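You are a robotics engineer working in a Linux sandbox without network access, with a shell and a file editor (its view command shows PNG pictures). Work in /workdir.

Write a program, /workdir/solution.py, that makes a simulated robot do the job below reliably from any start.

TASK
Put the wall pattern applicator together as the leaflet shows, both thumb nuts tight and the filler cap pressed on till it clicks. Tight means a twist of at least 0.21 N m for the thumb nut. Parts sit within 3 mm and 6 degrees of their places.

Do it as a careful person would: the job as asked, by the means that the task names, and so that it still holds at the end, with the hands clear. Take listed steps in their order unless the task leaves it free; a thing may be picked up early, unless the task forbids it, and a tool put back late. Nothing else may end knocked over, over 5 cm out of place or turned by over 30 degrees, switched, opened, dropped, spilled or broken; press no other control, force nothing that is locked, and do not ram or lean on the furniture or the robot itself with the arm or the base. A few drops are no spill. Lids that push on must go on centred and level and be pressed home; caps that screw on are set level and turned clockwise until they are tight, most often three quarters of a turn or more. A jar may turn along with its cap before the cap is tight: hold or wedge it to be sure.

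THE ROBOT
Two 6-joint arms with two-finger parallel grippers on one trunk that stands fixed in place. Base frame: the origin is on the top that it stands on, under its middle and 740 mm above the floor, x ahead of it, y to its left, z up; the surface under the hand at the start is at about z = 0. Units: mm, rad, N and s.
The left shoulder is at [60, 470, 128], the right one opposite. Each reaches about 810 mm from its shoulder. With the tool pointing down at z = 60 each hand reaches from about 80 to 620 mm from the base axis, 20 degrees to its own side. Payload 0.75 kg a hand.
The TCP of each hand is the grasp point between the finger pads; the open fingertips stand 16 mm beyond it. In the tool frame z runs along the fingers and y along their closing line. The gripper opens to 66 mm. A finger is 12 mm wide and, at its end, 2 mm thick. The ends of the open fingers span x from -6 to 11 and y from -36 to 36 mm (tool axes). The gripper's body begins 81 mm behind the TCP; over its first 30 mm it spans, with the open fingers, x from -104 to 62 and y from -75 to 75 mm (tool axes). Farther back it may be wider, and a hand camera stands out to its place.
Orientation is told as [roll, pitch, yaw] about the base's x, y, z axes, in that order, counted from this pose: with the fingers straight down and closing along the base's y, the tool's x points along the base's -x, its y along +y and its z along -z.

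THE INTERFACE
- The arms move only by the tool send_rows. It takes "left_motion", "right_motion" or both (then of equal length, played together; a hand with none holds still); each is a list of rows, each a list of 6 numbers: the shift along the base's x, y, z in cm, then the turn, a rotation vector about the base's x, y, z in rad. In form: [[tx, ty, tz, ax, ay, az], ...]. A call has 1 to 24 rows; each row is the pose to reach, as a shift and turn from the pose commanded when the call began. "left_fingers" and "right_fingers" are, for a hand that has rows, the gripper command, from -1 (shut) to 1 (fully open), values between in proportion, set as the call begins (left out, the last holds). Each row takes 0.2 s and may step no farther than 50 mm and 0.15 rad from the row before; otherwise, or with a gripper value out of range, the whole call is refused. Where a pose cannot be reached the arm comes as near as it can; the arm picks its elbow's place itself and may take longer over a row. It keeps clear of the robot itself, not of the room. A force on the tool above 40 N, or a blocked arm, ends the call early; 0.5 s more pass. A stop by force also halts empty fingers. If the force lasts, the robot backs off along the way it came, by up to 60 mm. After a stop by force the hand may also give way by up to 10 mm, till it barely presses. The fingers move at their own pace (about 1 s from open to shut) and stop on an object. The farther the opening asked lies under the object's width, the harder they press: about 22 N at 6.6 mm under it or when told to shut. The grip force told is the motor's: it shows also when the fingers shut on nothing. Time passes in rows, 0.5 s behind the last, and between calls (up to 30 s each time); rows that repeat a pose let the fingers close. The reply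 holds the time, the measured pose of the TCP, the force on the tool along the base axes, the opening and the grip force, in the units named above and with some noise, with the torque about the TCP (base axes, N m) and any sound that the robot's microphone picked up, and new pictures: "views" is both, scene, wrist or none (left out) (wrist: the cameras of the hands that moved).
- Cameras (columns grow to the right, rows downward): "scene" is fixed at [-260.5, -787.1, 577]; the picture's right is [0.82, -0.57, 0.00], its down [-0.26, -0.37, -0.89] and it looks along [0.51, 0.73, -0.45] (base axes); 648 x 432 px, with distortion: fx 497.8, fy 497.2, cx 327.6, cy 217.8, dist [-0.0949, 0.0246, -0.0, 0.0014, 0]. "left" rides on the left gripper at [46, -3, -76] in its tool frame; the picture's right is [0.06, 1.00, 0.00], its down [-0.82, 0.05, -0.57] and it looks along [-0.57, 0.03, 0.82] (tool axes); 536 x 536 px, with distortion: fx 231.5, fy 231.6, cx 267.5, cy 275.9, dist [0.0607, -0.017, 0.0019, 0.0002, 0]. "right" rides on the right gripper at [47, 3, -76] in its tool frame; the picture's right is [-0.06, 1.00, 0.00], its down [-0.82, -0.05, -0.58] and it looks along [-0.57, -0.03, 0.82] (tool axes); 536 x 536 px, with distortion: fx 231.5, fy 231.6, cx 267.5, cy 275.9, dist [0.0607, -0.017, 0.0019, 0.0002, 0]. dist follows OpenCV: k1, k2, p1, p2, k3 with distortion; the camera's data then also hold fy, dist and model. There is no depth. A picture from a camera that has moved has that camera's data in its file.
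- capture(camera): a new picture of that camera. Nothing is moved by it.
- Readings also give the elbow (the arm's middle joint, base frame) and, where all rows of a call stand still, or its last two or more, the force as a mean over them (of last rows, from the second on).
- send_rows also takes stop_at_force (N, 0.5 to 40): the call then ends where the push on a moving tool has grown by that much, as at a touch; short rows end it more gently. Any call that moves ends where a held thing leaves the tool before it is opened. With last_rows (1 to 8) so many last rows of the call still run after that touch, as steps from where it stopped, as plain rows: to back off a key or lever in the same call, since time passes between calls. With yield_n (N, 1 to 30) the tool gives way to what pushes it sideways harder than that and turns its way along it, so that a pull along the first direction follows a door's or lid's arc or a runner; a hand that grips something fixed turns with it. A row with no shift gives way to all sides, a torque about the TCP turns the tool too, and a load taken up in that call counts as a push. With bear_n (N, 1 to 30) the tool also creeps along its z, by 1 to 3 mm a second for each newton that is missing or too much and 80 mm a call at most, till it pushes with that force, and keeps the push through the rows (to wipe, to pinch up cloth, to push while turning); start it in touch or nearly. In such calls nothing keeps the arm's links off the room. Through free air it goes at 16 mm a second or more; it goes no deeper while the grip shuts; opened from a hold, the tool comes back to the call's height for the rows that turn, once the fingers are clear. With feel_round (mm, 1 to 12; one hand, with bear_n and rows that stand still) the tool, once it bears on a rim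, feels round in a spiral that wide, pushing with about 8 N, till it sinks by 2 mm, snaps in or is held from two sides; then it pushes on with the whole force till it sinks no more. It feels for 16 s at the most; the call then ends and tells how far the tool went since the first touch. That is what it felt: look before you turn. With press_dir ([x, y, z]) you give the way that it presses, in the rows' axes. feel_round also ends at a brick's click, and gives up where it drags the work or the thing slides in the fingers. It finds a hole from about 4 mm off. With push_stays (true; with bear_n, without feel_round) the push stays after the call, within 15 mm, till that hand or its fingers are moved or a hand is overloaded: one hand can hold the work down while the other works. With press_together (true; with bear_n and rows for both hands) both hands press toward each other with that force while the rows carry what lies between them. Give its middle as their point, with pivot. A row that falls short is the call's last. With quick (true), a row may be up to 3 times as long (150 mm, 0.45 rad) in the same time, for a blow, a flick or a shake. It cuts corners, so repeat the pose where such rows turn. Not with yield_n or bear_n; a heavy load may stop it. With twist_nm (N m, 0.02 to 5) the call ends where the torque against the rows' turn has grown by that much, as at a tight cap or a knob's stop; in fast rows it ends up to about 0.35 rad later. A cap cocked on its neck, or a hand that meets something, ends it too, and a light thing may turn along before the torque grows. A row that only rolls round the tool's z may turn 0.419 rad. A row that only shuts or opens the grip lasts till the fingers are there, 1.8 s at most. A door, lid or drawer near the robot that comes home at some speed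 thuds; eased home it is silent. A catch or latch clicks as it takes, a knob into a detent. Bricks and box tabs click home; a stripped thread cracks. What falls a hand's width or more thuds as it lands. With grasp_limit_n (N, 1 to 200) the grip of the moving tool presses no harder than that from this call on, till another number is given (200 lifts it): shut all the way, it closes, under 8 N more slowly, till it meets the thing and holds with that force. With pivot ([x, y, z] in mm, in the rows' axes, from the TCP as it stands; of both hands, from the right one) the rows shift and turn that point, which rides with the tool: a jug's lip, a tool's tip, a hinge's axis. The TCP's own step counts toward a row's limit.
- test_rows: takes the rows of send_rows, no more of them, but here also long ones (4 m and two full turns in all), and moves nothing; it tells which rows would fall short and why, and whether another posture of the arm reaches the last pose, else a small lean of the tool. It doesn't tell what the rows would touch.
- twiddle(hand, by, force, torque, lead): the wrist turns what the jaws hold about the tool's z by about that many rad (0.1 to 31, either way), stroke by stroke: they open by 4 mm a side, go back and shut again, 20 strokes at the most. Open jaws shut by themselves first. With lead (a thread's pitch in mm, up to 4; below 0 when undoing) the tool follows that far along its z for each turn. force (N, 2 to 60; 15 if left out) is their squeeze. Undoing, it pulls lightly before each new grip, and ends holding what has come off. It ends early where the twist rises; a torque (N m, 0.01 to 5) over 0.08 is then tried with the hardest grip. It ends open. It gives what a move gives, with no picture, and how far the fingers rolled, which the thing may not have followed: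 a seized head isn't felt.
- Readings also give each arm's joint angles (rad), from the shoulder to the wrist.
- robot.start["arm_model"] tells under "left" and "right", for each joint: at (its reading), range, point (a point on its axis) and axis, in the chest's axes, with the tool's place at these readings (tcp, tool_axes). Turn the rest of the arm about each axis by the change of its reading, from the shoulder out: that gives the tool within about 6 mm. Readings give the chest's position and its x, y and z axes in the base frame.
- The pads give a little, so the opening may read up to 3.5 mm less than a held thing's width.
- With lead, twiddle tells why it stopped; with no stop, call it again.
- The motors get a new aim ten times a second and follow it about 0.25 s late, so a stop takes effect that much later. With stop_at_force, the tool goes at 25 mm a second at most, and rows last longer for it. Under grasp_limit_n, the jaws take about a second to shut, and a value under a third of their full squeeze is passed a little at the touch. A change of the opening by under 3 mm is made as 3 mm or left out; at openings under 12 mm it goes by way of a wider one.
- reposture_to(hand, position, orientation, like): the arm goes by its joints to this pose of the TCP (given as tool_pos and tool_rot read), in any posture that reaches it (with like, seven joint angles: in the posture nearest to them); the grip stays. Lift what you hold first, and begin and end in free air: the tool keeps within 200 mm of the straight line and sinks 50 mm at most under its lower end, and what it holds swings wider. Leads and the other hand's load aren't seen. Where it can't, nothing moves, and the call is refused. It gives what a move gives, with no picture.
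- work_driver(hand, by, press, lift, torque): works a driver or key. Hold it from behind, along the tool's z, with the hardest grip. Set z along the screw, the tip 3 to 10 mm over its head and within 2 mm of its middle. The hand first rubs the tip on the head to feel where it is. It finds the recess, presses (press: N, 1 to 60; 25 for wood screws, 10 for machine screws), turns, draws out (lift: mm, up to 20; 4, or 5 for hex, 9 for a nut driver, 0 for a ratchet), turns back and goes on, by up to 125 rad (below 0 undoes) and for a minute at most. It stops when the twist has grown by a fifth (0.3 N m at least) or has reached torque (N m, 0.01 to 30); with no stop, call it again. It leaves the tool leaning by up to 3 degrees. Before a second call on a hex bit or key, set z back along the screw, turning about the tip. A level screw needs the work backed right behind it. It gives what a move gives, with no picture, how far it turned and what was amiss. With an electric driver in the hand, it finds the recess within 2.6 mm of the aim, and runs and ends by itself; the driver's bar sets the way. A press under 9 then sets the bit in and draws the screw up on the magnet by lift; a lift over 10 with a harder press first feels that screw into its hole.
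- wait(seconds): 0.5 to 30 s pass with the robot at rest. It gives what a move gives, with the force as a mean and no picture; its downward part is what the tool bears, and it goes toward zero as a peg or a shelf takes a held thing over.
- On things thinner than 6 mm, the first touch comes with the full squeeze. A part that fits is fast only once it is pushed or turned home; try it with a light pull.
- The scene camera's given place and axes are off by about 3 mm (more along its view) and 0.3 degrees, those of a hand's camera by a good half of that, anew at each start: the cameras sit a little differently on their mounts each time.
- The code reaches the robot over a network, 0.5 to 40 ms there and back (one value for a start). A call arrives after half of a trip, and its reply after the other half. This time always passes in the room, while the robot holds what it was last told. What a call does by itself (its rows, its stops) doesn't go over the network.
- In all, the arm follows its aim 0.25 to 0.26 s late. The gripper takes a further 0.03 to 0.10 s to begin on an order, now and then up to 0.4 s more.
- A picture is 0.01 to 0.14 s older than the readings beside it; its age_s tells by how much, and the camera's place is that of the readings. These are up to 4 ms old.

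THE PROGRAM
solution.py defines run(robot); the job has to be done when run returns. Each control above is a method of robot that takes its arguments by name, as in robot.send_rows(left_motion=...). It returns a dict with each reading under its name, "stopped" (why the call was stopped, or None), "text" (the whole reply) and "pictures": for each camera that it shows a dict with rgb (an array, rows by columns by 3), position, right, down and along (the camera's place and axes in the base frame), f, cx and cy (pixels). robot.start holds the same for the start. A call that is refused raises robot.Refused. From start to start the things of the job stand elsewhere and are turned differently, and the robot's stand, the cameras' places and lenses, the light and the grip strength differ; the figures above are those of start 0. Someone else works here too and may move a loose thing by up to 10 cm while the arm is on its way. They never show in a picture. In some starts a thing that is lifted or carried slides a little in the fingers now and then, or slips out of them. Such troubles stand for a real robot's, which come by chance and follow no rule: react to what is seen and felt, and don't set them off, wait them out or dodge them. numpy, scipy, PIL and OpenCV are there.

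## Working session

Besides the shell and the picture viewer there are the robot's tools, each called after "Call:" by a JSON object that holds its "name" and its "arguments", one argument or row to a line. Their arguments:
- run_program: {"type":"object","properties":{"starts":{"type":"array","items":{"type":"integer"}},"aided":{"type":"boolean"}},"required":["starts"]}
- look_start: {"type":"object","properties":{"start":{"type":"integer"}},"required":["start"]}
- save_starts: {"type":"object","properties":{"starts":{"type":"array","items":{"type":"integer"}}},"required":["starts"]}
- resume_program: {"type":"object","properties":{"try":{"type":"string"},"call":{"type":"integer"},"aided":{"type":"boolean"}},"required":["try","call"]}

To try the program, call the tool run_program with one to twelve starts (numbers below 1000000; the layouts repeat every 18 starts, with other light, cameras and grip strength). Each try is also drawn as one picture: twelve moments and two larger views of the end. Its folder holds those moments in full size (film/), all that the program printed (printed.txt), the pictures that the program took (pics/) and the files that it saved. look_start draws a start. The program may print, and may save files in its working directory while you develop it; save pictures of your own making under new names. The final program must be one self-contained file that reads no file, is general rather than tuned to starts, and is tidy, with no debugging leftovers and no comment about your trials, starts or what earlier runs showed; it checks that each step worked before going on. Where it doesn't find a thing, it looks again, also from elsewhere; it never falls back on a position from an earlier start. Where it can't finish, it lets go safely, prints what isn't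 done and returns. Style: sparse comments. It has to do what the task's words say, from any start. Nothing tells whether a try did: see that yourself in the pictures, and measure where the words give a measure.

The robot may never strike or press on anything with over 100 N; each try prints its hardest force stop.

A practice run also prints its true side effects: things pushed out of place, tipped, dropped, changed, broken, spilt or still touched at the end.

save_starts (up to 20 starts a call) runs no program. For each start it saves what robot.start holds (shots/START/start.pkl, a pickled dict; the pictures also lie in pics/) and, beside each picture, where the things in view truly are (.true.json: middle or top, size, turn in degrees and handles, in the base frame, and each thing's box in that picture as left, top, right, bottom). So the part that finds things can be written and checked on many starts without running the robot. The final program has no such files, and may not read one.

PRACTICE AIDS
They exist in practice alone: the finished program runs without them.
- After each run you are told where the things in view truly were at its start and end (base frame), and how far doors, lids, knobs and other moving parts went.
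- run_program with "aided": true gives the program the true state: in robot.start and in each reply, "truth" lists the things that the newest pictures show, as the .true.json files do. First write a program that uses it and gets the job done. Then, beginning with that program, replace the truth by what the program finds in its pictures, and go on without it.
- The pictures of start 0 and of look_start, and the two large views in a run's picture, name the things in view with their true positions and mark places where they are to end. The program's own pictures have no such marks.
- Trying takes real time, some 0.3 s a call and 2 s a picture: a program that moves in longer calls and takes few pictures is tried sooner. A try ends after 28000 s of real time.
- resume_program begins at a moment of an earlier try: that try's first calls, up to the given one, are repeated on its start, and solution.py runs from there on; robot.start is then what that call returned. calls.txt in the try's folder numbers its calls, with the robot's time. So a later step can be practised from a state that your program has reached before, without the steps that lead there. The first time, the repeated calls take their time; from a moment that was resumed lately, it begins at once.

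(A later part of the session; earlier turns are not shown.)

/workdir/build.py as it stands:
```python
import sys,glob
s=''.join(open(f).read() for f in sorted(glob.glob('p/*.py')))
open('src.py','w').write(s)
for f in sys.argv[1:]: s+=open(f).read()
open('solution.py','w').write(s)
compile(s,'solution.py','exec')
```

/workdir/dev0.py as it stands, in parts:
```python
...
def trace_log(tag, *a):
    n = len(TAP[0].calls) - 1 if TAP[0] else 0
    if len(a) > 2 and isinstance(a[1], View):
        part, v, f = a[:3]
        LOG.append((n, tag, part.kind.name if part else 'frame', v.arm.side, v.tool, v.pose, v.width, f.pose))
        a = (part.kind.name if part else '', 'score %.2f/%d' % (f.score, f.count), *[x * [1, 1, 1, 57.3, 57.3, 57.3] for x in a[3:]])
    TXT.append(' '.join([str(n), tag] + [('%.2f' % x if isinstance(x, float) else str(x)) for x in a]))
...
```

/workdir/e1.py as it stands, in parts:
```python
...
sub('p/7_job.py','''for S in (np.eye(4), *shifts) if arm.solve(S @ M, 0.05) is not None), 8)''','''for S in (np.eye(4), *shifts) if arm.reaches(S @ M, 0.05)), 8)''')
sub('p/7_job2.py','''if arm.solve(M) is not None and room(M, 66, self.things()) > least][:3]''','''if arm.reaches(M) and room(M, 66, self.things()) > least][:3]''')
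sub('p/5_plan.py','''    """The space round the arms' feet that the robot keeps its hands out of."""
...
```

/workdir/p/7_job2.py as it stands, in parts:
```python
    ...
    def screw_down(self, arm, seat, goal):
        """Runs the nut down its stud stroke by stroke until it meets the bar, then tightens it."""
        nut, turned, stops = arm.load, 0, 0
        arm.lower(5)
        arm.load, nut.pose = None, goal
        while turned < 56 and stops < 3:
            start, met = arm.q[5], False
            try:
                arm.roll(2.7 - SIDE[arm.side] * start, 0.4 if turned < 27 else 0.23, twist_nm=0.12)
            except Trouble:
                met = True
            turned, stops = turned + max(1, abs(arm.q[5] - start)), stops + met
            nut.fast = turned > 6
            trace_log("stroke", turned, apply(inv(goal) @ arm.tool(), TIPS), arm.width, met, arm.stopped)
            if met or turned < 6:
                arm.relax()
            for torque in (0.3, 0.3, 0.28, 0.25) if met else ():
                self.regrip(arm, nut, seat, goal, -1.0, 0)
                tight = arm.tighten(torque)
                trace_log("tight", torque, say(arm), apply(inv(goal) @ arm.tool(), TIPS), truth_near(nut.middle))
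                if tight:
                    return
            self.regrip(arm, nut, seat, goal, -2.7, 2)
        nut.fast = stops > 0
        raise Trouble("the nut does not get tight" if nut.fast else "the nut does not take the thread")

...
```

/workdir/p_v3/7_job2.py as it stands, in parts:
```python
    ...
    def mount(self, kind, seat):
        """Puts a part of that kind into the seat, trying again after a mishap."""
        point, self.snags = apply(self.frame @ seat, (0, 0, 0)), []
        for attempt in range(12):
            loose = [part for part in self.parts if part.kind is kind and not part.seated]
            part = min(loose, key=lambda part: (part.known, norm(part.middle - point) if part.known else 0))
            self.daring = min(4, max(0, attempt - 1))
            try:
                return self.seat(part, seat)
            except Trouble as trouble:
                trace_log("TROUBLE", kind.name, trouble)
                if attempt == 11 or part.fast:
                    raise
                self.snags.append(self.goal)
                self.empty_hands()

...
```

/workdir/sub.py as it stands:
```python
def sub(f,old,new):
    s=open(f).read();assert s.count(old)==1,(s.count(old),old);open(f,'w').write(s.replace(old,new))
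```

Call:
{"name": "run_program", "arguments": {
  "starts": [1003,1004,17,1002],
  "aided": true
}}

```text
start 1003: the program ran to its end; ended at 473 s after 258 calls; force stops 0; side effects: none; picture: runs/039_start1003/film.png
truly, at the start (base frame, mm): bearing block middle [173.0, 83.0, 13.0], turned 30.0 degrees; bearing block middle [121.0, 85.0, 13.0], turned 72.0 degrees; bearing block middle [521.0, -156.0, 13.0], turned 121.0 degrees; bearing block middle [277.0, -422.0, 13.0], turned -63.0 degrees; bearing block middle [352.0, -395.0, 13.0], turned 37.0 degrees; bearing block middle [170.0, -323.0, 13.0], turned 50.0 degrees; pattern roller middle [351.0, 375.0, 40.0], turned -90.0 degrees; sponge roller middle [441.0, 375.0, 40.0], turned -90.0 degrees; scoop roller middle [261.0, 375.0, 40.0], turned -90.0 degrees; keeper bar middle [183.0, -187.0, 5.0], turned -60.0 degrees; keeper bar middle [283.0, -316.0, 5.0], turned 175.0 degrees; paint wiper middle [399.0, -183.0, 5.0], turned 83.0 degrees; thumb nut middle [326.0, -199.0, 8.0], turned 179.0 degrees; thumb nut middle [609.0, -171.0, 8.0], turned -86.0 degrees; filler cap middle [444.0, -378.0, 8.0], turned 49.0 degrees; applicator frame middle [387.0, 80.0, 48.0], turned -90.0 degrees
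truly, at the end (base frame, mm): bearing block middle [173.0, 83.0, 13.0], turned 30.0 degrees; bearing block middle [121.0, 85.0, 13.0], turned 72.0 degrees; bearing block middle [277.0, -422.0, 13.0], turned -63.0 degrees; bearing block middle [170.0, -323.0, 13.0], turned 50.0 degrees; pattern roller middle [351.0, 375.0, 40.0], turned -90.0 degrees; sponge roller middle [441.0, 375.0, 40.0], turned -90.0 degrees; scoop roller middle [261.0, 375.0, 40.0], turned -90.0 degrees; keeper bar middle [146.0, -56.0, 5.0], turned 0.0 degrees; keeper bar middle [226.0, -183.0, 5.0], turned 146.0 degrees; paint wiper middle [399.0, -183.0, 5.0], turned 83.0 degrees; thumb nut middle [326.0, -199.0, 8.0], turned 179.0 degrees; filler cap middle [444.0, -378.0, 8.0], turned 49.0 degrees; applicator frame middle [387.0, 80.0, 48.0], turned -90.0 degrees; concealed hinge middle [282.0, -493.0, 26.0], turned -90.0 degrees; hinge damper middle [400.0, -540.0, 11.0], turned -90.0 degrees; concealed hinge middle [282.0, -587.0, 26.0], turned -90.0 degrees

start 1004: the program ran to its end; ended at 466 s after 260 calls; force stops 0; side effects: none; picture: runs/039_start1004/film.png
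truly, at the start (base frame, mm): bearing block middle [130.0, -15.0, 13.0], turned 92.0 degrees; bearing block middle [179.0, -215.0, 13.0], turned 106.0 degrees; bearing block middle [182.0, -116.0, 13.0], turned 71.0 degrees; bearing block middle [235.0, -371.0, 13.0], turned -179.0 degrees; bearing block middle [319.0, -158.0, 13.0], turned -175.0 degrees; bearing block middle [196.0, -318.0, 13.0], turned 169.0 degrees; pattern roller middle [350.0, 375.0, 40.0], turned -90.0 degrees; sponge roller middle [440.0, 375.0, 40.0], turned -90.0 degrees; scoop roller middle [260.0, 375.0, 40.0], turned -90.0 degrees; keeper bar middle [373.0, -377.0, 9.0], turned 175.0 degrees; keeper bar middle [607.0, -205.0, 5.0], turned 171.0 degrees; paint wiper middle [461.0, -210.0, 28.0], turned -90.0 degrees; thumb nut middle [86.0, -188.0, 8.0], turned 72.0 degrees; thumb nut middle [285.0, -111.0, 8.0], turned 0.0 degrees; filler cap middle [313.0, -217.0, 8.0], turned -106.0 degrees; applicator frame middle [387.0, 80.0, 48.0], turned -90.0 degrees
truly, at the end (base frame, mm): bearing block middle [130.0, -15.0, 13.0], turned 92.0 degrees; bearing block middle [179.0, -215.0, 13.0], turned 106.0 degrees; bearing block middle [182.0, -116.0, 13.0], turned 71.0 degrees; bearing block middle [235.0, -371.0, 13.0], turned -179.0 degrees; bearing block middle [319.0, -158.0, 13.0], turned -175.0 degrees; bearing block middle [196.0, -318.0, 13.0], turned 169.0 degrees; pattern roller middle [350.0, 375.0, 40.0], turned -90.0 degrees; sponge roller middle [440.0, 375.0, 40.0], turned -90.0 degrees; scoop roller middle [260.0, 375.0, 40.0], turned -90.0 degrees; keeper bar middle [93.0, 160.0, 5.0], turned -180.0 degrees; keeper bar middle [120.0, -219.0, 5.0], turned -30.0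 degrees; paint wiper middle [461.0, -210.0, 28.0], turned -90.0 degrees; thumb nut middle [86.0, -188.0, 8.0], turned 72.0 degrees; thumb nut middle [285.0, -111.0, 8.0], turned 0.0 degrees; filler cap middle [313.0, -217.0, 8.0], turned -106.0 degrees; concealed hinge middle [283.0, -493.0, 26.0], turned -90.0 degrees

start 17: the program ran to its end; ended at 393 s after 221 calls; force stops 0; side effects: none; picture: runs/039_start17/film.png
truly, at the start (base frame, mm): bearing block middle [183.0, -193.0, 13.0], turned -128.0 degrees; bearing block middle [522.0, -330.0, 13.0], turned -152.0 degrees; bearing block middle [341.0, -231.0, 13.0], turned 67.0 degrees; bearing block middle [551.0, -271.0, 13.0], turned 150.0 degrees; bearing block middle [148.0, -70.0, 13.0], turned 20.0 degrees; bearing block middle [324.0, -492.0, 13.0], turned 148.0 degrees; pattern roller middle [351.0, 275.0, 40.0], turned -90.0 degrees; sponge roller middle [441.0, 275.0, 40.0], turned -90.0 degrees; scoop roller middle [261.0, 275.0, 40.0], turned -90.0 degrees; keeper bar middle [110.0, -269.0, 5.0], turned 26.0 degrees; keeper bar middle [280.0, -363.0, 12.0], turned -73.0 degrees; paint wiper middle [461.0, -310.0, 28.0], turned -90.0 degrees; thumb nut middle [603.0, -245.0, 8.0], turned 30.0 degrees; thumb nut middle [618.0, -175.0, 8.0], turned 65.0 degrees; filler cap middle [158.0, -141.0, 8.0], turned 146.0 degrees; applicator frame middle [387.0, -20.0, 48.0], turned -90.0 degrees
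truly, at the end (base frame, mm): bearing block middle [183.0, -193.0, 13.0], turned -128.0 degrees; bearing block middle [522.0, -330.0, 13.0], turned -152.0 degrees; bearing block middle [341.0, -231.0, 13.0], turned 67.0 degrees; bearing block middle [551.0, -271.0, 13.0], turned 150.0 degrees; bearing block middle [148.0, -70.0, 13.0], turned 20.0 degrees; bearing block middle [324.0, -492.0, 13.0], turned 148.0 degrees; pattern roller middle [351.0, 275.0, 40.0], turned -90.0 degrees; sponge roller middle [441.0, 275.0, 40.0], turned -90.0 degrees; scoop roller middle [261.0, 275.0, 40.0], turned -90.0 degrees; keeper bar middle [164.0, 42.0, 5.0], turned 1.0 degrees; keeper bar middle [88.0, -198.0, 5.0], turned 1.0 degrees; paint wiper middle [461.0, -310.0, 28.0], turned -90.0 degrees; thumb nut middle [603.0, -245.0, 8.0], turned 30.0 degrees; thumb nut middle [618.0, -175.0, 8.0], turned 65.0 degrees; filler cap middle [158.0, -141.0, 8.0], turned 146.0 degrees; applicator frame middle [387.0, -20.0, 48.0], turned -90.0 degrees

start 1002: the program ran to its end; ended at 422 s after 242 calls; force stops 0; side effects: none; picture: runs/039_start1002/film.png
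truly, at the start (base frame, mm): bearing block middle [252.0, -97.0, 13.0], turned 17.0 degrees; bearing block middle [298.0, -134.0, 13.0], turned 97.0 degrees; bearing block middle [138.0, 77.0, 13.0], turned 14.0 degrees; bearing block middle [605.0, -171.0, 13.0], turned 177.0 degrees; bearing block middle [84.0, 6.0, 13.0], turned -38.0 degrees; bearing block middle [123.0, -78.0, 13.0], turned -67.0 degrees; pattern roller middle [350.0, 375.0, 40.0], turned -90.0 degrees; sponge roller middle [440.0, 375.0, 40.0], turned -90.0 degrees; scoop roller middle [260.0, 375.0, 40.0], turned -90.0 degrees; keeper bar middle [230.0, -232.0, 5.0], turned 99.0 degrees; keeper bar middle [215.0, -335.0, 10.0], turned -98.0 degrees; paint wiper middle [461.0, -210.0, 28.0], turned -90.0 degrees; thumb nut middle [219.0, -154.0, 8.0], turned -42.0 degrees; thumb nut middle [329.0, -361.0, 8.0], turned -123.0 degrees; filler cap middle [359.0, -127.0, 8.0], turned -159.0 degrees; applicator frame middle [387.0, 80.0, 48.0], turned -90.0 degrees
truly, at the end (base frame, mm): bearing block middle [252.0, -97.0, 13.0], turned 17.0 degrees; bearing block middle [298.0, -134.0, 13.0], turned 97.0 degrees; bearing block middle [138.0, 77.0, 13.0], turned 14.0 degrees; bearing block middle [605.0, -171.0, 13.0], turned 177.0 degrees; bearing block middle [84.0, 6.0, 13.0], turned -38.0 degrees; bearing block middle [123.0, -78.0, 13.0], turned -67.0 degrees; pattern roller middle [350.0, 375.0, 40.0], turned -90.0 degrees; sponge roller middle [440.0, 375.0, 40.0], turned -90.0 degrees; scoop roller middle [260.0, 375.0, 40.0], turned -90.0 degrees; keeper bar middle [76.0, 140.0, 5.0], turned 179.0 degrees; keeper bar middle [175.0, -139.0, 5.0], turned -31.0 degrees; paint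 wiper middle [461.0, -210.0, 28.0], turned -90.0 degrees; thumb nut middle [219.0, -154.0, 8.0], turned -42.0 degrees; thumb nut middle [329.0, -361.0, 8.0], turned -123.0 degrees; filler cap middle [359.0, -127.0, 8.0], turned -159.0 degrees; applicator frame middle [387.0, 80.0, 48.0], turned -90.0 degrees
```

```bash
cd /workdir; for n in 1003 1004 17 1002; do echo == $n; grep -v "found\| pick \| last \|slide?" runs/039_start$n/log.txt | cut -c1-150; done
```

```text
== 1003
72 STEP 10 bar 0
72 plan keeper bar False right [-0.  0. -1.] 0.57 [160. -20.   0.] [0. 0. 1.]
76 plan keeper bar False right [-0. -0. -1.] 0.11 [160. -20.   0.] [0. 0. 1.]
83 down -0.34 1.10 35.90
84 gripped 18.90 0.00 [ 0.05  0.8   0.67 -0.   -0.   -0.01] [0.5 1.1 4.1]
87 load keeper bar score 0.93/109 [-0.52 -0.04 -0.66 -0.    0.42 -0.2 ]
91 put 1.29 [0.3 0.4 5.8]
94 plan keeper bar True left [-0.  0. -1.] 0.13 [310.13 187.43  70.  ] [0. 0. 1.]
101 plan keeper bar True left [ 0.02 -0.02 -1.  ] 0.13 [310.13 187.43  70.  ] [0. 0. 1.]
109 down 0.61 1.30 35.90
110 gripped 19.20 0.00 [-0.16  0.24 -0.3   0.    0.   -0.01] [0.2 0.5 4.6]
114 load keeper bar score 0.95/110 [-0.22 -0.02 -0.45 -0.01 -0.73 -0.29]
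118 put -1.86 [-0.6  3.4  4.6]
121 STEP 10 bar 1
121 plan keeper bar False left [ 0.02 -0.02 -1.  ] 2.16 [140. -60.   0.] [0. 0. 1.]
125 plan keeper bar False right [-0.01  0.02 -1.  ] 2.53 [140. -60.   0.] [0. 0. 1.]
132 plan keeper bar False right [-0.    0.02 -1.  ] 2.07 [140. -60.   0.] [0. 0. 1.]
141 down 0.25 1.48 35.90
142 gripped 19.20 0.00 [ 0.38 -0.79 -0.19  0.    0.   -0.  ] [-0.1  0.1  3.4]
145 load keeper bar score 0.87/137 [-0.11  0.01  0.01 -0.02 -0.15  0.24]
149 put 1.24 [ 0.3 -0.6  6.6]
152 plan keeper bar True left [-0.  0. -1.] 0.13 [310.13 187.43  70.  ] [0. 0. 1.]
159 plan keeper bar True left [ 0. -0. -1.] 0.13 [310.13 187.43  70.  ] [0. 0. 1.]
171 down -0.97 6.70 35.90
172 gripped 18.90 0.00 [-0.23  1.1   0.72 -0.01  0.   -0.01] [ 1.3 -1.1  5.7]
176 load keeper bar score 0.94/110 [-0.4   0.05 -2.21  0.    0.18 -0.01]
181 put -1.42 [-0.1  1.1  3. ]
184 STEP 11 bar 0
184 plan keeper bar True right [ 0. -0. -1.] 0.16 [311.41 -26.56  70.  ] [0. 0. 1.]
191 plan keeper bar True right [ 0. -0. -1.] 0.16 [311.41 -26.56  70.  ] [0. 0. 1.]
198 down 6.81 22.51 36.60
204 down -0.14 2.50 25.90
205 gripped 18.90 0.00 [ 0.38  0.57  0.64  0.   -0.01 -0.  ] [0.9 0.5 6.7]
209 load keeper bar score 0.90/109 [-0.08 -0.06 -0.02 -0.   -0.16 -0.25]
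214 put -0.75 [-0.3 -1.3 10.4]
217 STEP 11 bar 1
217 plan keeper bar False right [ 0. -0. -1.] 2.17 [ 220. -180.    0.] [0. 0. 1.]
221 plan keeper bar False right [ 0.01 -0.   -1.  ] 2.14 [ 220. -180.    0.] [0. 0. 1.]
228 down -0.40 1.60 28.10
229 gripped 19.20 0.00 [-0.77  1.89  0.7  -0.01 -0.   -0.  ] [-3.4  0.4  8.5]
232 load keeper bar score 0.86/63 [ 0.22 -0.12  0.3   0.01 -0.3   0.48]
237 put -0.17 [-1.4 -2.8  8. ]
240 plan keeper bar True right [-0.  0. -1.] 0.16 [311.41 -26.56  70.  ] [0. 0. 1.]
244 plan keeper bar True right [ 0. -0. -1.] 0.16 [311.41 -26.56  70.  ] [0. 0. 1.]
253 down -0.23 1.20 35.90
254 gripped 18.90 0.00 [ 0.38 -0.44  0.61  0.   -0.   -0.01] [0.4 1.  4.1]
256 TROUBLE it slipped out of the fingers
== 1004
72 STEP 10 bar 0
72 plan keeper bar False right [-0.    0.42 -0.91] 1.11 [180.   0.   0.] [0. 0. 1.]
77 plan keeper bar False right [-0.    0.4  -0.92] 0.64 [180.   0.   0.] [0. 0. 1.]
89 down 1.12 16.03 26.80
90 gripped 19.10 0.00 [ 2.07 -2.13 -0.4   0.02 -0.01 -0.  ] [ 4.   0.3 12.7]
94 load keeper bar score 0.92/111 [-0.17 -0.19  0.64  0.01 -0.22 -0.3 ]
100 put -0.57 [-0.5 -1.5  7. ]
103 plan keeper bar True left [-0.  0. -1.] 0.11 [318.01 184.8   70.  ] [0. 0. 1.]
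110 plan keeper bar True left [ 0. -0. -1.] 0.11 [318.01 184.8   70.  ] [0. 0. 1.]
117 down 1.10 1.00 36.10
118 gripped 19.10 0.00 [ 0.68 -0.02 -0.2  -0.   -0.   -0.01] [-0.8  0.3  4.1]
122 load keeper bar score 0.96/113 [-0.23  0.03  0.3   0.02 -0.29 -0.19]
127 put -1.83 [0.2 0.1 2.2]
130 STEP 10 bar 1
130 plan keeper bar False left [ 0. -0. -1.] 2.07 [100. 160.   0.] [0. 0. 1.]
134 plan keeper bar False left [ 0. -0. -1.] 2.07 [100. 160.   0.] [0. 0. 1.]
141 down -1.13 0.80 36.10
142 gripped 19.10 0.00 [ 1.03  0.32  1.74 -0.    0.   -0.  ] [0.2 1.8 3. ]
145 load keeper bar score 0.85/72 [ 0.16  0.03 -0.31 -0.01 -0.23 -0.15]
151 put -2.21 [ 0.3  1.5 11.1]
154 plan keeper bar True left [-0.  0. -1.] 0.11 [318.01 184.8   70.  ] [0. 0. 1.]
158 plan keeper bar True left [ 0. -0. -1.] 0.11 [318.01 184.8   70.  ] [0. 0. 1.]
165 down 0.27 0.70 36.10
166 gripped 19.10 0.00 [ 0.37 -0.86  0.97 -0.    0.    0.  ] [0.5 1.5 2.5]
170 load keeper bar score 0.93/111 [-0.19  0.01 -0.01  0.02 -0.01  0.13]
175 put -2.18 [ 0.6  1.7 12.1]
178 STEP 11 bar 0
178 plan keeper bar True right [-0.34 -0.   -0.94] 0.49 [316.97 -29.2   70.  ] [0. 0. 1.]
185 plan keeper bar True right [-0.34 -0.01 -0.94] 0.49 [316.97 -29.2   70.  ] [0. 0. 1.]
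197 down 1.03 5.29 36.30
198 gripped 19.10 0.00 [-0.27  0.68 -0.9  -0.01 -0.   -0.01] [ 1.4 -1.2 10. ]
202 load keeper bar score 0.94/108 [ 0.11 -0.08  0.2  -0.   -0.02 -0.18]
207 put -2.26 [-3.8 -0.9  4.2]
210 STEP 11 bar 1
210 plan keeper bar False right [ 0.5   0.01 -0.87] 3.91 [ 120. -220.    0.] [0. 0. 1.]
215 plan keeper bar False right [ 0.5  -0.   -0.87] 3.46 [ 120. -220.    0.] [0. 0. 1.]
223 down 0.48 1.50 36.10
224 gripped 19.10 0.00 [ 1.11  0.82 -0.13  0.01  0.   -0.01] [-0.1 -0.7  2.3]
228 load keeper bar score 0.95/92 [ 0.01 -0.03  0.07 -0.01  0.19 -0.06]
233 put 0.32 [0.6 0.6 6.9]
236 plan keeper bar True right [-0.  0. -1.] 0.18 [316.97 -29.2   70.  ] [0. 0. 1.]
240 plan keeper bar True right [-0. -0. -1.] 0.18 [316.97 -29.2   70.  ] [0. 0. 1.]
247 down -0.11 0.70 36.10
248 gripped 19.10 0.00 [ 0.22  0.43  0.94 -0.    0.01 -0.  ] [0.  1.5 5.6]
252 load keeper bar score 0.95/109 [-0.35 -0.09  0.05  0.   -0.06 -0.17]
257 put -0.31 [-1.5 -3.  18.6]
== 17
72 STEP 10 bar 0
72 plan keeper bar True right [ 0.64 -0.   -0.77] 2.35 [312.31  83.25  70.  ] [0. 0. 1.]
77 plan keeper bar True right [ 0.64 -0.   -0.77] 2.35 [312.31  83.25  70.  ] [0. 0. 1.]
84 down 0.73 1.31 36.00
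85 gripped 19.10 0.00 [ 1.18  1.74  0.46  0.    0.   -0.01] [-4.   2.6  8. ]
89 load keeper bar score 0.82/114 [-0.08 -0.07 -0.06  0.01  0.02 -0.39]
94 put 0.30 [-1.1  1.4  7.5]
97 STEP 10 bar 1
97 plan keeper bar False right [-0. -0. -1.] 2.66 [160.  40.   0.] [0. 0. 1.]
101 plan keeper bar False right [ 0. -0. -1.] 2.20 [160.  40.   0.] [0. 0. 1.]
107 down -0.08 1.40 36.00
108 gripped 19.00 0.00 [-0.31  0.02  0.24 -0.    0.   -0.  ] [0.8 1.6 3.9]
111 load keeper bar score 0.89/136 [ 0.02 -0.1  -0.06 -0.02  0.06 -0.14]
116 put 0.29 [-0.8  1.2  8. ]
119 plan keeper bar True left [-0.  0. -1.] 0.15 [312.31  83.25  70.  ] [0. 0. 1.]
126 plan keeper bar True left [-0. -0. -1.] 0.15 [312.31  83.25  70.  ] [0. 0. 1.]
133 down 0.27 0.00 36.00
134 gripped 19.00 0.00 [ 0.33 -0.59 -0.17 -0.    0.    0.01] [ 1.1 -1.   3.7]
138 load keeper bar score 0.95/108 [ 0.12  0.08  0.15  0.   -0.05  0.21]
143 put -0.07 [0.3 0.7 7.8]
146 STEP 11 bar 0
146 plan keeper bar True right [ 0.  0. -1.] 0.14 [ 308.22 -130.71   70.  ] [0. 0. 1.]
152 plan keeper bar True right [ 0.09 -0.   -1.  ] 0.14 [ 308.22 -130.71   70.  ] [0. 0. 1.]
159 down 0.76 1.80 36.00
160 gripped 19.10 0.00 [ 0.14 -0.18  0.02  0.   -0.   -0.  ] [0.  0.3 4. ]
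164 load keeper bar score 0.93/109 [ 0.   -0.12  0.03  0.02 -0.09  0.11]
169 put 0.69 [-1.2 -1.  12.9]
172 STEP 11 bar 1
172 plan keeper bar False right [ 0.09 -0.   -1.  ] 2.08 [  80. -200.    0.] [0. 0. 1.]
176 plan keeper bar False right [ 0.09 -0.   -1.  ] 2.06 [  80. -200.    0.] [0. 0. 1.]
183 down 0.34 1.60 36.00
184 gripped 19.10 0.00 [ 0.27  0.41  0.43 -0.   -0.    0.01] [-0.5  0.2  3.6]
188 load keeper bar score 0.81/135 [-0.02 -0.09 -0.16  0.02 -0.06  0.35]
193 put 0.56 [-0.1 -2.7 14.2]
196 plan keeper bar True right [-0.  0. -1.] 0.14 [ 308.22 -130.71   70.  ] [0. 0. 1.]
200 plan keeper bar True right [ 0.01 -0.   -1.  ] 0.14 [ 308.22 -130.71   70.  ] [0. 0. 1.]
207 down 0.21 1.10 36.00
208 gripped 19.00 0.00 [ 0.4   0.35  0.24  0.   -0.   -0.  ] [-0.6 -1.3  4.3]
212 load keeper bar score 0.93/109 [-0.12 -0.08 -0.43  0.02 -0.62 -0.18]
218 put 0.06 [-0.8 -3.5 13.8]
== 1002
71 STEP 10 bar 0
71 plan keeper bar False right [-0.  0. -1.] 0.60 [180. -20.   0.] [0. 0. 1.]
75 plan keeper bar False right [-0.  0. -1.] 0.14 [180. -20.   0.] [0. 0. 1.]
82 down 0.80 1.80 36.00
83 gripped 19.20 0.00 [-0.75  0.62 -0.31 -0.   -0.   -0.01] [-0.7  1.3  5.9]
87 load keeper bar score 0.90/111 [ 0.08 -0.1  -0.07 -0.01 -0.03 -0.07]
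92 put -0.61 [-0.4  0.4  8. ]
95 plan keeper bar True left [-0.  0. -1.] 0.12 [317.37 187.95  70.  ] [0. 0. 1.]
102 plan keeper bar True left [ 0. -0. -1.] 0.12 [317.37 187.95  70.  ] [0. 0. 1.]
108 down 0.31 1.00 36.00
109 gripped 19.20 0.00 [-0.38 -0.25  0.77 -0.   -0.    0.  ] [ 1.4 -2.2  6.2]
113 load keeper bar score 0.91/108 [-0.26  0.1   0.19  0.01 -0.1   0.1 ]
118 put -2.42 [1.  0.3 5.5]
121 STEP 10 bar 1
121 plan keeper bar False left [ 0. -0. -1.] 2.07 [ 80. 140.   0.] [0. 0. 1.]
125 plan keeper bar False left [ 0.01 -0.   -1.  ] 2.05 [ 80. 140.   0.] [0. 0. 1.]
132 down -0.17 0.80 36.00
133 gripped 19.20 0.00 [-0.29 -0.27  0.81 -0.    0.   -0.  ] [0.6 1.4 3.7]
136 load keeper bar score 0.98/136 [ 0.14  0.1  -0.02  0.   -0.18  0.05]
142 put -1.97 [-0.2  4.7 15. ]
145 plan keeper bar True left [-0.  0. -1.] 0.12 [317.37 187.95  70.  ] [0. 0. 1.]
149 plan keeper bar True left [ 0. -0. -1.] 0.12 [317.37 187.95  70.  ] [0. 0. 1.]
156 down -0.89 0.60 36.00
157 gripped 19.20 0.00 [ 0.27 -2.2   0.93 -0.01  0.   -0.  ] [0.1 0.4 4.6]
161 load keeper bar score 0.95/109 [-0.15  0.11  0.29  0.02 -0.06  0.15]
166 put -2.99 [0.1 2.7 9.1]
169 STEP 11 bar 0
169 plan keeper bar True right [-0.    0.01 -1.  ] 0.20 [319.46 -26.04  70.  ] [0. 0. 1.]
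175 plan keeper bar True right [-0.07  0.01 -1.  ] 0.20 [319.46 -26.04  70.  ] [0. 0. 1.]
182 down 0.39 0.80 36.00
183 gripped 19.20 0.00 [-0.38 -0.38  0.48  0.    0.   -0.01] [-0.9  0.5  5.5]
187 load keeper bar score 0.92/109 [ 0.45 -0.04  0.39  0.02 -0.47 -0.18]
192 put 0.79 [-2.6 -3.1 18.3]
195 STEP 11 bar 1
195 plan keeper bar False right [-0.07  0.01 -1.  ] 2.18 [ 180. -140.    0.] [0. 0. 1.]
199 plan keeper bar False right [-0.07  0.01 -1.  ] 2.15 [ 180. -140.    0.] [0. 0. 1.]
206 down -0.25 1.40 36.00
207 gripped 19.20 0.00 [-1.56 -1.36  0.96  0.   -0.   -0.  ] [ 0.6 -0.1  6.3]
210 load keeper bar score 0.83/64 [-0.21  0.01 -0.05 -0.    0.03 -0.57]
216 put -0.09 [-1.2 -2.  10.7]
219 plan keeper bar True right [-0.  0. -1.] 0.20 [319.46 -26.04  70.  ] [0. 0. 1.]
223 plan keeper bar True right [ 0. -0. -1.] 0.20 [319.46 -26.04  70.  ] [0. 0. 1.]
229 down 1.00 0.40 36.00
230 gripped 19.20 0.00 [ 0.23 -0.51  0.28  0.   -0.    0.01] [0.7 1.8 6.4]
234 load keeper bar score 0.95/110 [ 0.05 -0.09  0.24 -0.01 -0.21  0.2 ]
239 put -0.40 [-0.5 -1.1  8.5]
```

```bash
cd /workdir
python3 - <<'E'
from sub import sub
sub('p/7_job2.py','''            except Trouble:
                trace_log("TROUBLE", kind.name, __import__("sys").exception())
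                if attempt == 11 or part.fast:
                    raise
''','''            except Trouble as trouble:
                trace_log("TROUBLE", kind.name, trouble)
                if attempt == 11 or part.fast:
                    raise
                print(f"Trying the {kind.name} again: {trouble}")
''')
E
cat mock.py | head -60; python3 build.py dev0.py dev1.py; seq 100 117 | OMP_NUM_THREADS=1 xargs -P2 -n1 python3 mock.py 2>&1 | cut -c1-200 | tail -30
```

```text
"""ideal robot: python3 mock.py <layout start> [-v]"""
from rp import *
import sys,glob
class Mock:
    class Refused(Exception): pass
    def __init__(s,last):
        s.start=dict(last);s.r=dict(last);s.calls=[('start',{},s.r)];s.rows=0;s.worst={};s.r['stopped']=None;s.r['t']=0;s.tag=''
    def bind(s,job): s.job=job;s.cmd={a.side:a.command.copy() for a in job.arms};s.nut=0
    def send_rows(s,**kw):
        side='left' if 'left_motion' in kw else 'right';rows=kw[side+'_motion'];arm=[a for a in s.job.arms if a.side==side][0]
        assert 1<=len(rows)<=24,len(rows)
        r=s.r=dict(s.r);r['text']='';r['stopped']=None;c0=prev=s.cmd[side];q=arm.q
        for row in rows:
            M=placed(turn(row[3:])@c0,c0[:3,3]+10*np.array(row[:3]));d,a=apart(prev,M)
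            pure=d<1e-6 and norm(log(inv(prev)@M)[3:5])<1e-2
            if d>50 or a>(.419 if pure else .15): raise s.Refused('row too long %.1f %.3f'%(d,a))
            prev=M;aim=inverse(side,M)
            if aim is None: r['text']='out of reach';prev=forward(side,q+sag(q));break
            aim[5]+=2*math.pi*round((q[5]-aim[5])/2/math.pi)
            e=aim-q-sag(q);q=q+np.sign(e)*np.maximum(abs(e)-friction(q),0)
            things=[t for t in s.job.things(arm.load,s.part)]+[(OTHER_HAND,o.tool()) for o in s.job.arms if o is not arm]
            if s.check:
                g=room(arm.tool(q),r[side+'_gripper_width'],things);k=s.tag
                if g<s.worst.get(k,(1,))[0]: s.worst[k]=(round(g,1),side,arm.tool(q)[:3,3].round(),sys._getframe(4).f_code.co_name,sys._getframe(5).f_code.co_name)
        if 'twist_nm' in kw:
            s.nut+=1
            if s.nut%3==0: r['stopped']='the torque grew'
        s.cmd[side]=prev if not r['stopped'] else forward(side,q+sag(q));s.rows+=len(rows);r['t']+=.2*len(rows)+.5
        M=forward(side,q);r[side+'_tool_pos']=M[:3,3];r[side+'_tool_rot']=Rotation.from_matrix((M@inv(DOWN))[:3,:3]).as_euler('xyz');r[side+'_joint angles']=np.insert(q,2,0)
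        if side+'_fingers' in kw:
            w=(kw[side+'_fingers']+1)*33
            if w==0 and sys._getframe(2).f_code.co_name=='grip': w=s.width-1
            r[side+'_gripper_width']=w
        s.calls.append(('send_rows',kw,r));return r
class FV:
    def __init__(s,arm): s.tool=arm.tool()
Arm.look=lambda arm:FV(arm)
src.measure=lambda part,views,blinds:Fit(part.pose,1,100,None)
src.best_fit=lambda shape,guesses,*a,**k:Fit(guesses[len(guesses)//2],1,100,None)
Job.see_load=lambda *a:1
Job.see_frame=lambda job,v:job.frame
def locate(job,arm,part,seat,within=0): part.pose=job.frame@seat;return True
Job.locate=locate
Arm.tighten=lambda *a:True
_sp=Arm.spring
def spring(arm,*a): arm.clicked=True;return _sp(arm,*a)
Arm.spring=spring
src.fit=lambda shape,M,*a,**k:Fit(M,1,100,None)
_pick=Job.pick
def pick(job,arm,part,hold,**k): arm.robot.width=hold.width;arm.robot.part=part;return _pick(job,arm,part,hold,**k)
Job.pick=pick
def seek(job,part): raise SystemExit('seek')
Job.seek=seek
def setup(n,check=True):
    S,last=pickle.load(open(glob.glob(f'v/stock_*{n}.pkl')[0],'rb'));r=Mock(last);job=restore(r,S);r.bind(job);src.TAP[0]=r;r.part=None;r.check=check;src.TXT.clear();return r,job
if __name__=='__main__':
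    n=sys.argv[1];r,job=setup(n);t0=time.time();out=[]
    for k,(kind,seat) in enumerate(STEPS):
        r.tag=k;m=len(src.TXT);t=time.time()
        try: job.mount(kind,seat)
100 sim 897s cpu 21s 0:LL 1:rrLL 2:rrLL 3:RR 4:RR 5:RR 6:LL 7:LL 8:LL 9:RR 10:LL 11:RR 12:rrLL 13:rrRR 14:RR {}
101 sim 963s cpu 22s 0:rrLL 1:rrLL 2:rrLL 3:rrLL 4:RR 5:RR 6:LL 7:LL 8:LL 9:RR 10:rrLL 11:RR 12:LL 13:RR 14:LL {}
103 sim 910s cpu 24s 0:LL 1:LL 2:rrLL 3:RR 4:RR 5:RR 6:LL 7:LL 8:LL 9:rr 10:rrLL 11:RR 12:rrLL 13:rrRR 14:RR {}
102 sim 930s cpu 26s 0:LL 1:rrLL 2:rrLL 3:RR 4:RR 5:rrRR 6:LL 7:LL 8:LL 9:RR 10:rrLL 11:RR 12:rrLL 13:RR 14:RR {}
104 sim 879s cpu 21s 0:LL 1:rrLL 2:rrLL 3:RR 4:RR 5:RR 6:LL 7:LL 8:LL 9:RR 10:rrLL 11:RR 12:rrLL 13:RR 14:RR {}
105 sim 874s cpu 26s 0:LL 1:rrLL 2:rrLL 3:RR 4:rrRR 5:RR 6:LL 7:LL 8:LL 9:RR 10:rrLL 11:RR 12:LL 13:RR 14:RR {2: (np.float64(-1.1), 'right', array([463., -72.,  26.]), 'descend', 'pick')}
107 sim 848s cpu 19s 0:LL 1:rrLL 2:rrLL 3:RR 4:RR 5:RR 6:LL 7:LL 8:LL 9:RR 10:RR 11:RR 12:rrLL 13:RR 14:RR {}
106 sim 1042s cpu 29s 0:LL 1:LL 2:LL 3:rrLL 4:rrLL 5:rrLL 6:LL 7:LL 8:LL 9:rr 10:rrLL 11:RR 12:LL 13:rrLL 14:llLL {}
108 sim 894s cpu 21s 0:rrLL 1:rrLL 2:rrLL 3:RR 4:RR 5:RR 6:LL 7:LL 8:LL 9:RR 10:LL 11:RR 12:LL 13:rrRR 14:RR {}
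109 sim 917s cpu 24s 0:LL 1:rrLL 2:rrLL 3:RR 4:RR 5:RR 6:LL 7:LL 8:LL 9:rr 10:rrLL 11:RR 12:rrLL 13:RR 14:RR {11: (np.float64(-1.7), 'right', array([ 195., -403.,   44.]), 'descend', 'pick')}
110 sim 791s cpu 17s 0:LL 1:LL 2:rrLL 3:RR 4:RR 5:RR 6:LL 7:LL 8:LL 9:RR 10:RR 11:RR 12:rrLL 13:RR 14:RR {}
111 sim 976s cpu 29s 0:rrLL 1:rrLL 2:rrLL 3:RR 4:RR 5:rrRR 6:LL 7:LL 8:LL 9:rr 10:LL 11:RR 12:rrLL 13:RR 14:RR {5: (np.float64(-2.7), 'right', array([ 136., -362.,   46.]), 'descend', 'pick')}
112 sim 828s cpu 18s 0:LL 1:LL 2:rrLL 3:RR 4:RR 5:RR 6:LL 7:LL 8:LL 9:RR 10:rrLL 11:RR 12:rrLL 13:RR 14:RR {}
113 sim 907s cpu 23s 0:rrLL 1:rrLL 2:rrLL 3:RR 4:RR 5:RR 6:LL 7:LL 8:LL 9:RR 10:LL 11:RR 12:rrLL 13:RR 14:LL {11: (np.float64(-2.1), 'right', array([ 339., -335.,   20.]), 'pick', 'fetch')}
114 sim 956s cpu 27s 0:rrLL 1:rrLL 2:rrLL 3:RR 4:RR 5:RR 6:LL 7:LL 8:LL 9:rr 10:LL 11:RR 12:rrLL 13:RR 14:RR {}
115 sim 841s cpu 22s 0:LL 1:LL 2:LL 3:RR 4:LL 5:rrRR 6:LL 7:LL 8:LL 9:rr 10:LL 11:RR 12:rrLL 13:RR 14:LL {}
116 sim 927s cpu 26s 0:rrLL 1:rrLL 2:rrLL 3:RR 4:RR 5:RR 6:LL 7:LL 8:LL 9:rr 10:LL 11:RR 12:rrLL 13:RR 14:RR {}
117 sim 766s cpu 20s 0:LL 1:llLL 2:RR 3:RR 4:RR 5:RR 6:LL 7:LL 8:LL 9:rr 10:RR 11:RR 12:RR 13:RR 14:RR {}
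```

```bash
cd /workdir; python3 final.py; cp solution.py final_v2.py; free -m
```

```text
2066 lines
               total        used        free      shared  buff/cache   available
Mem:            3984         379        3345          13         494        3604
Swap:              0           0           0
```

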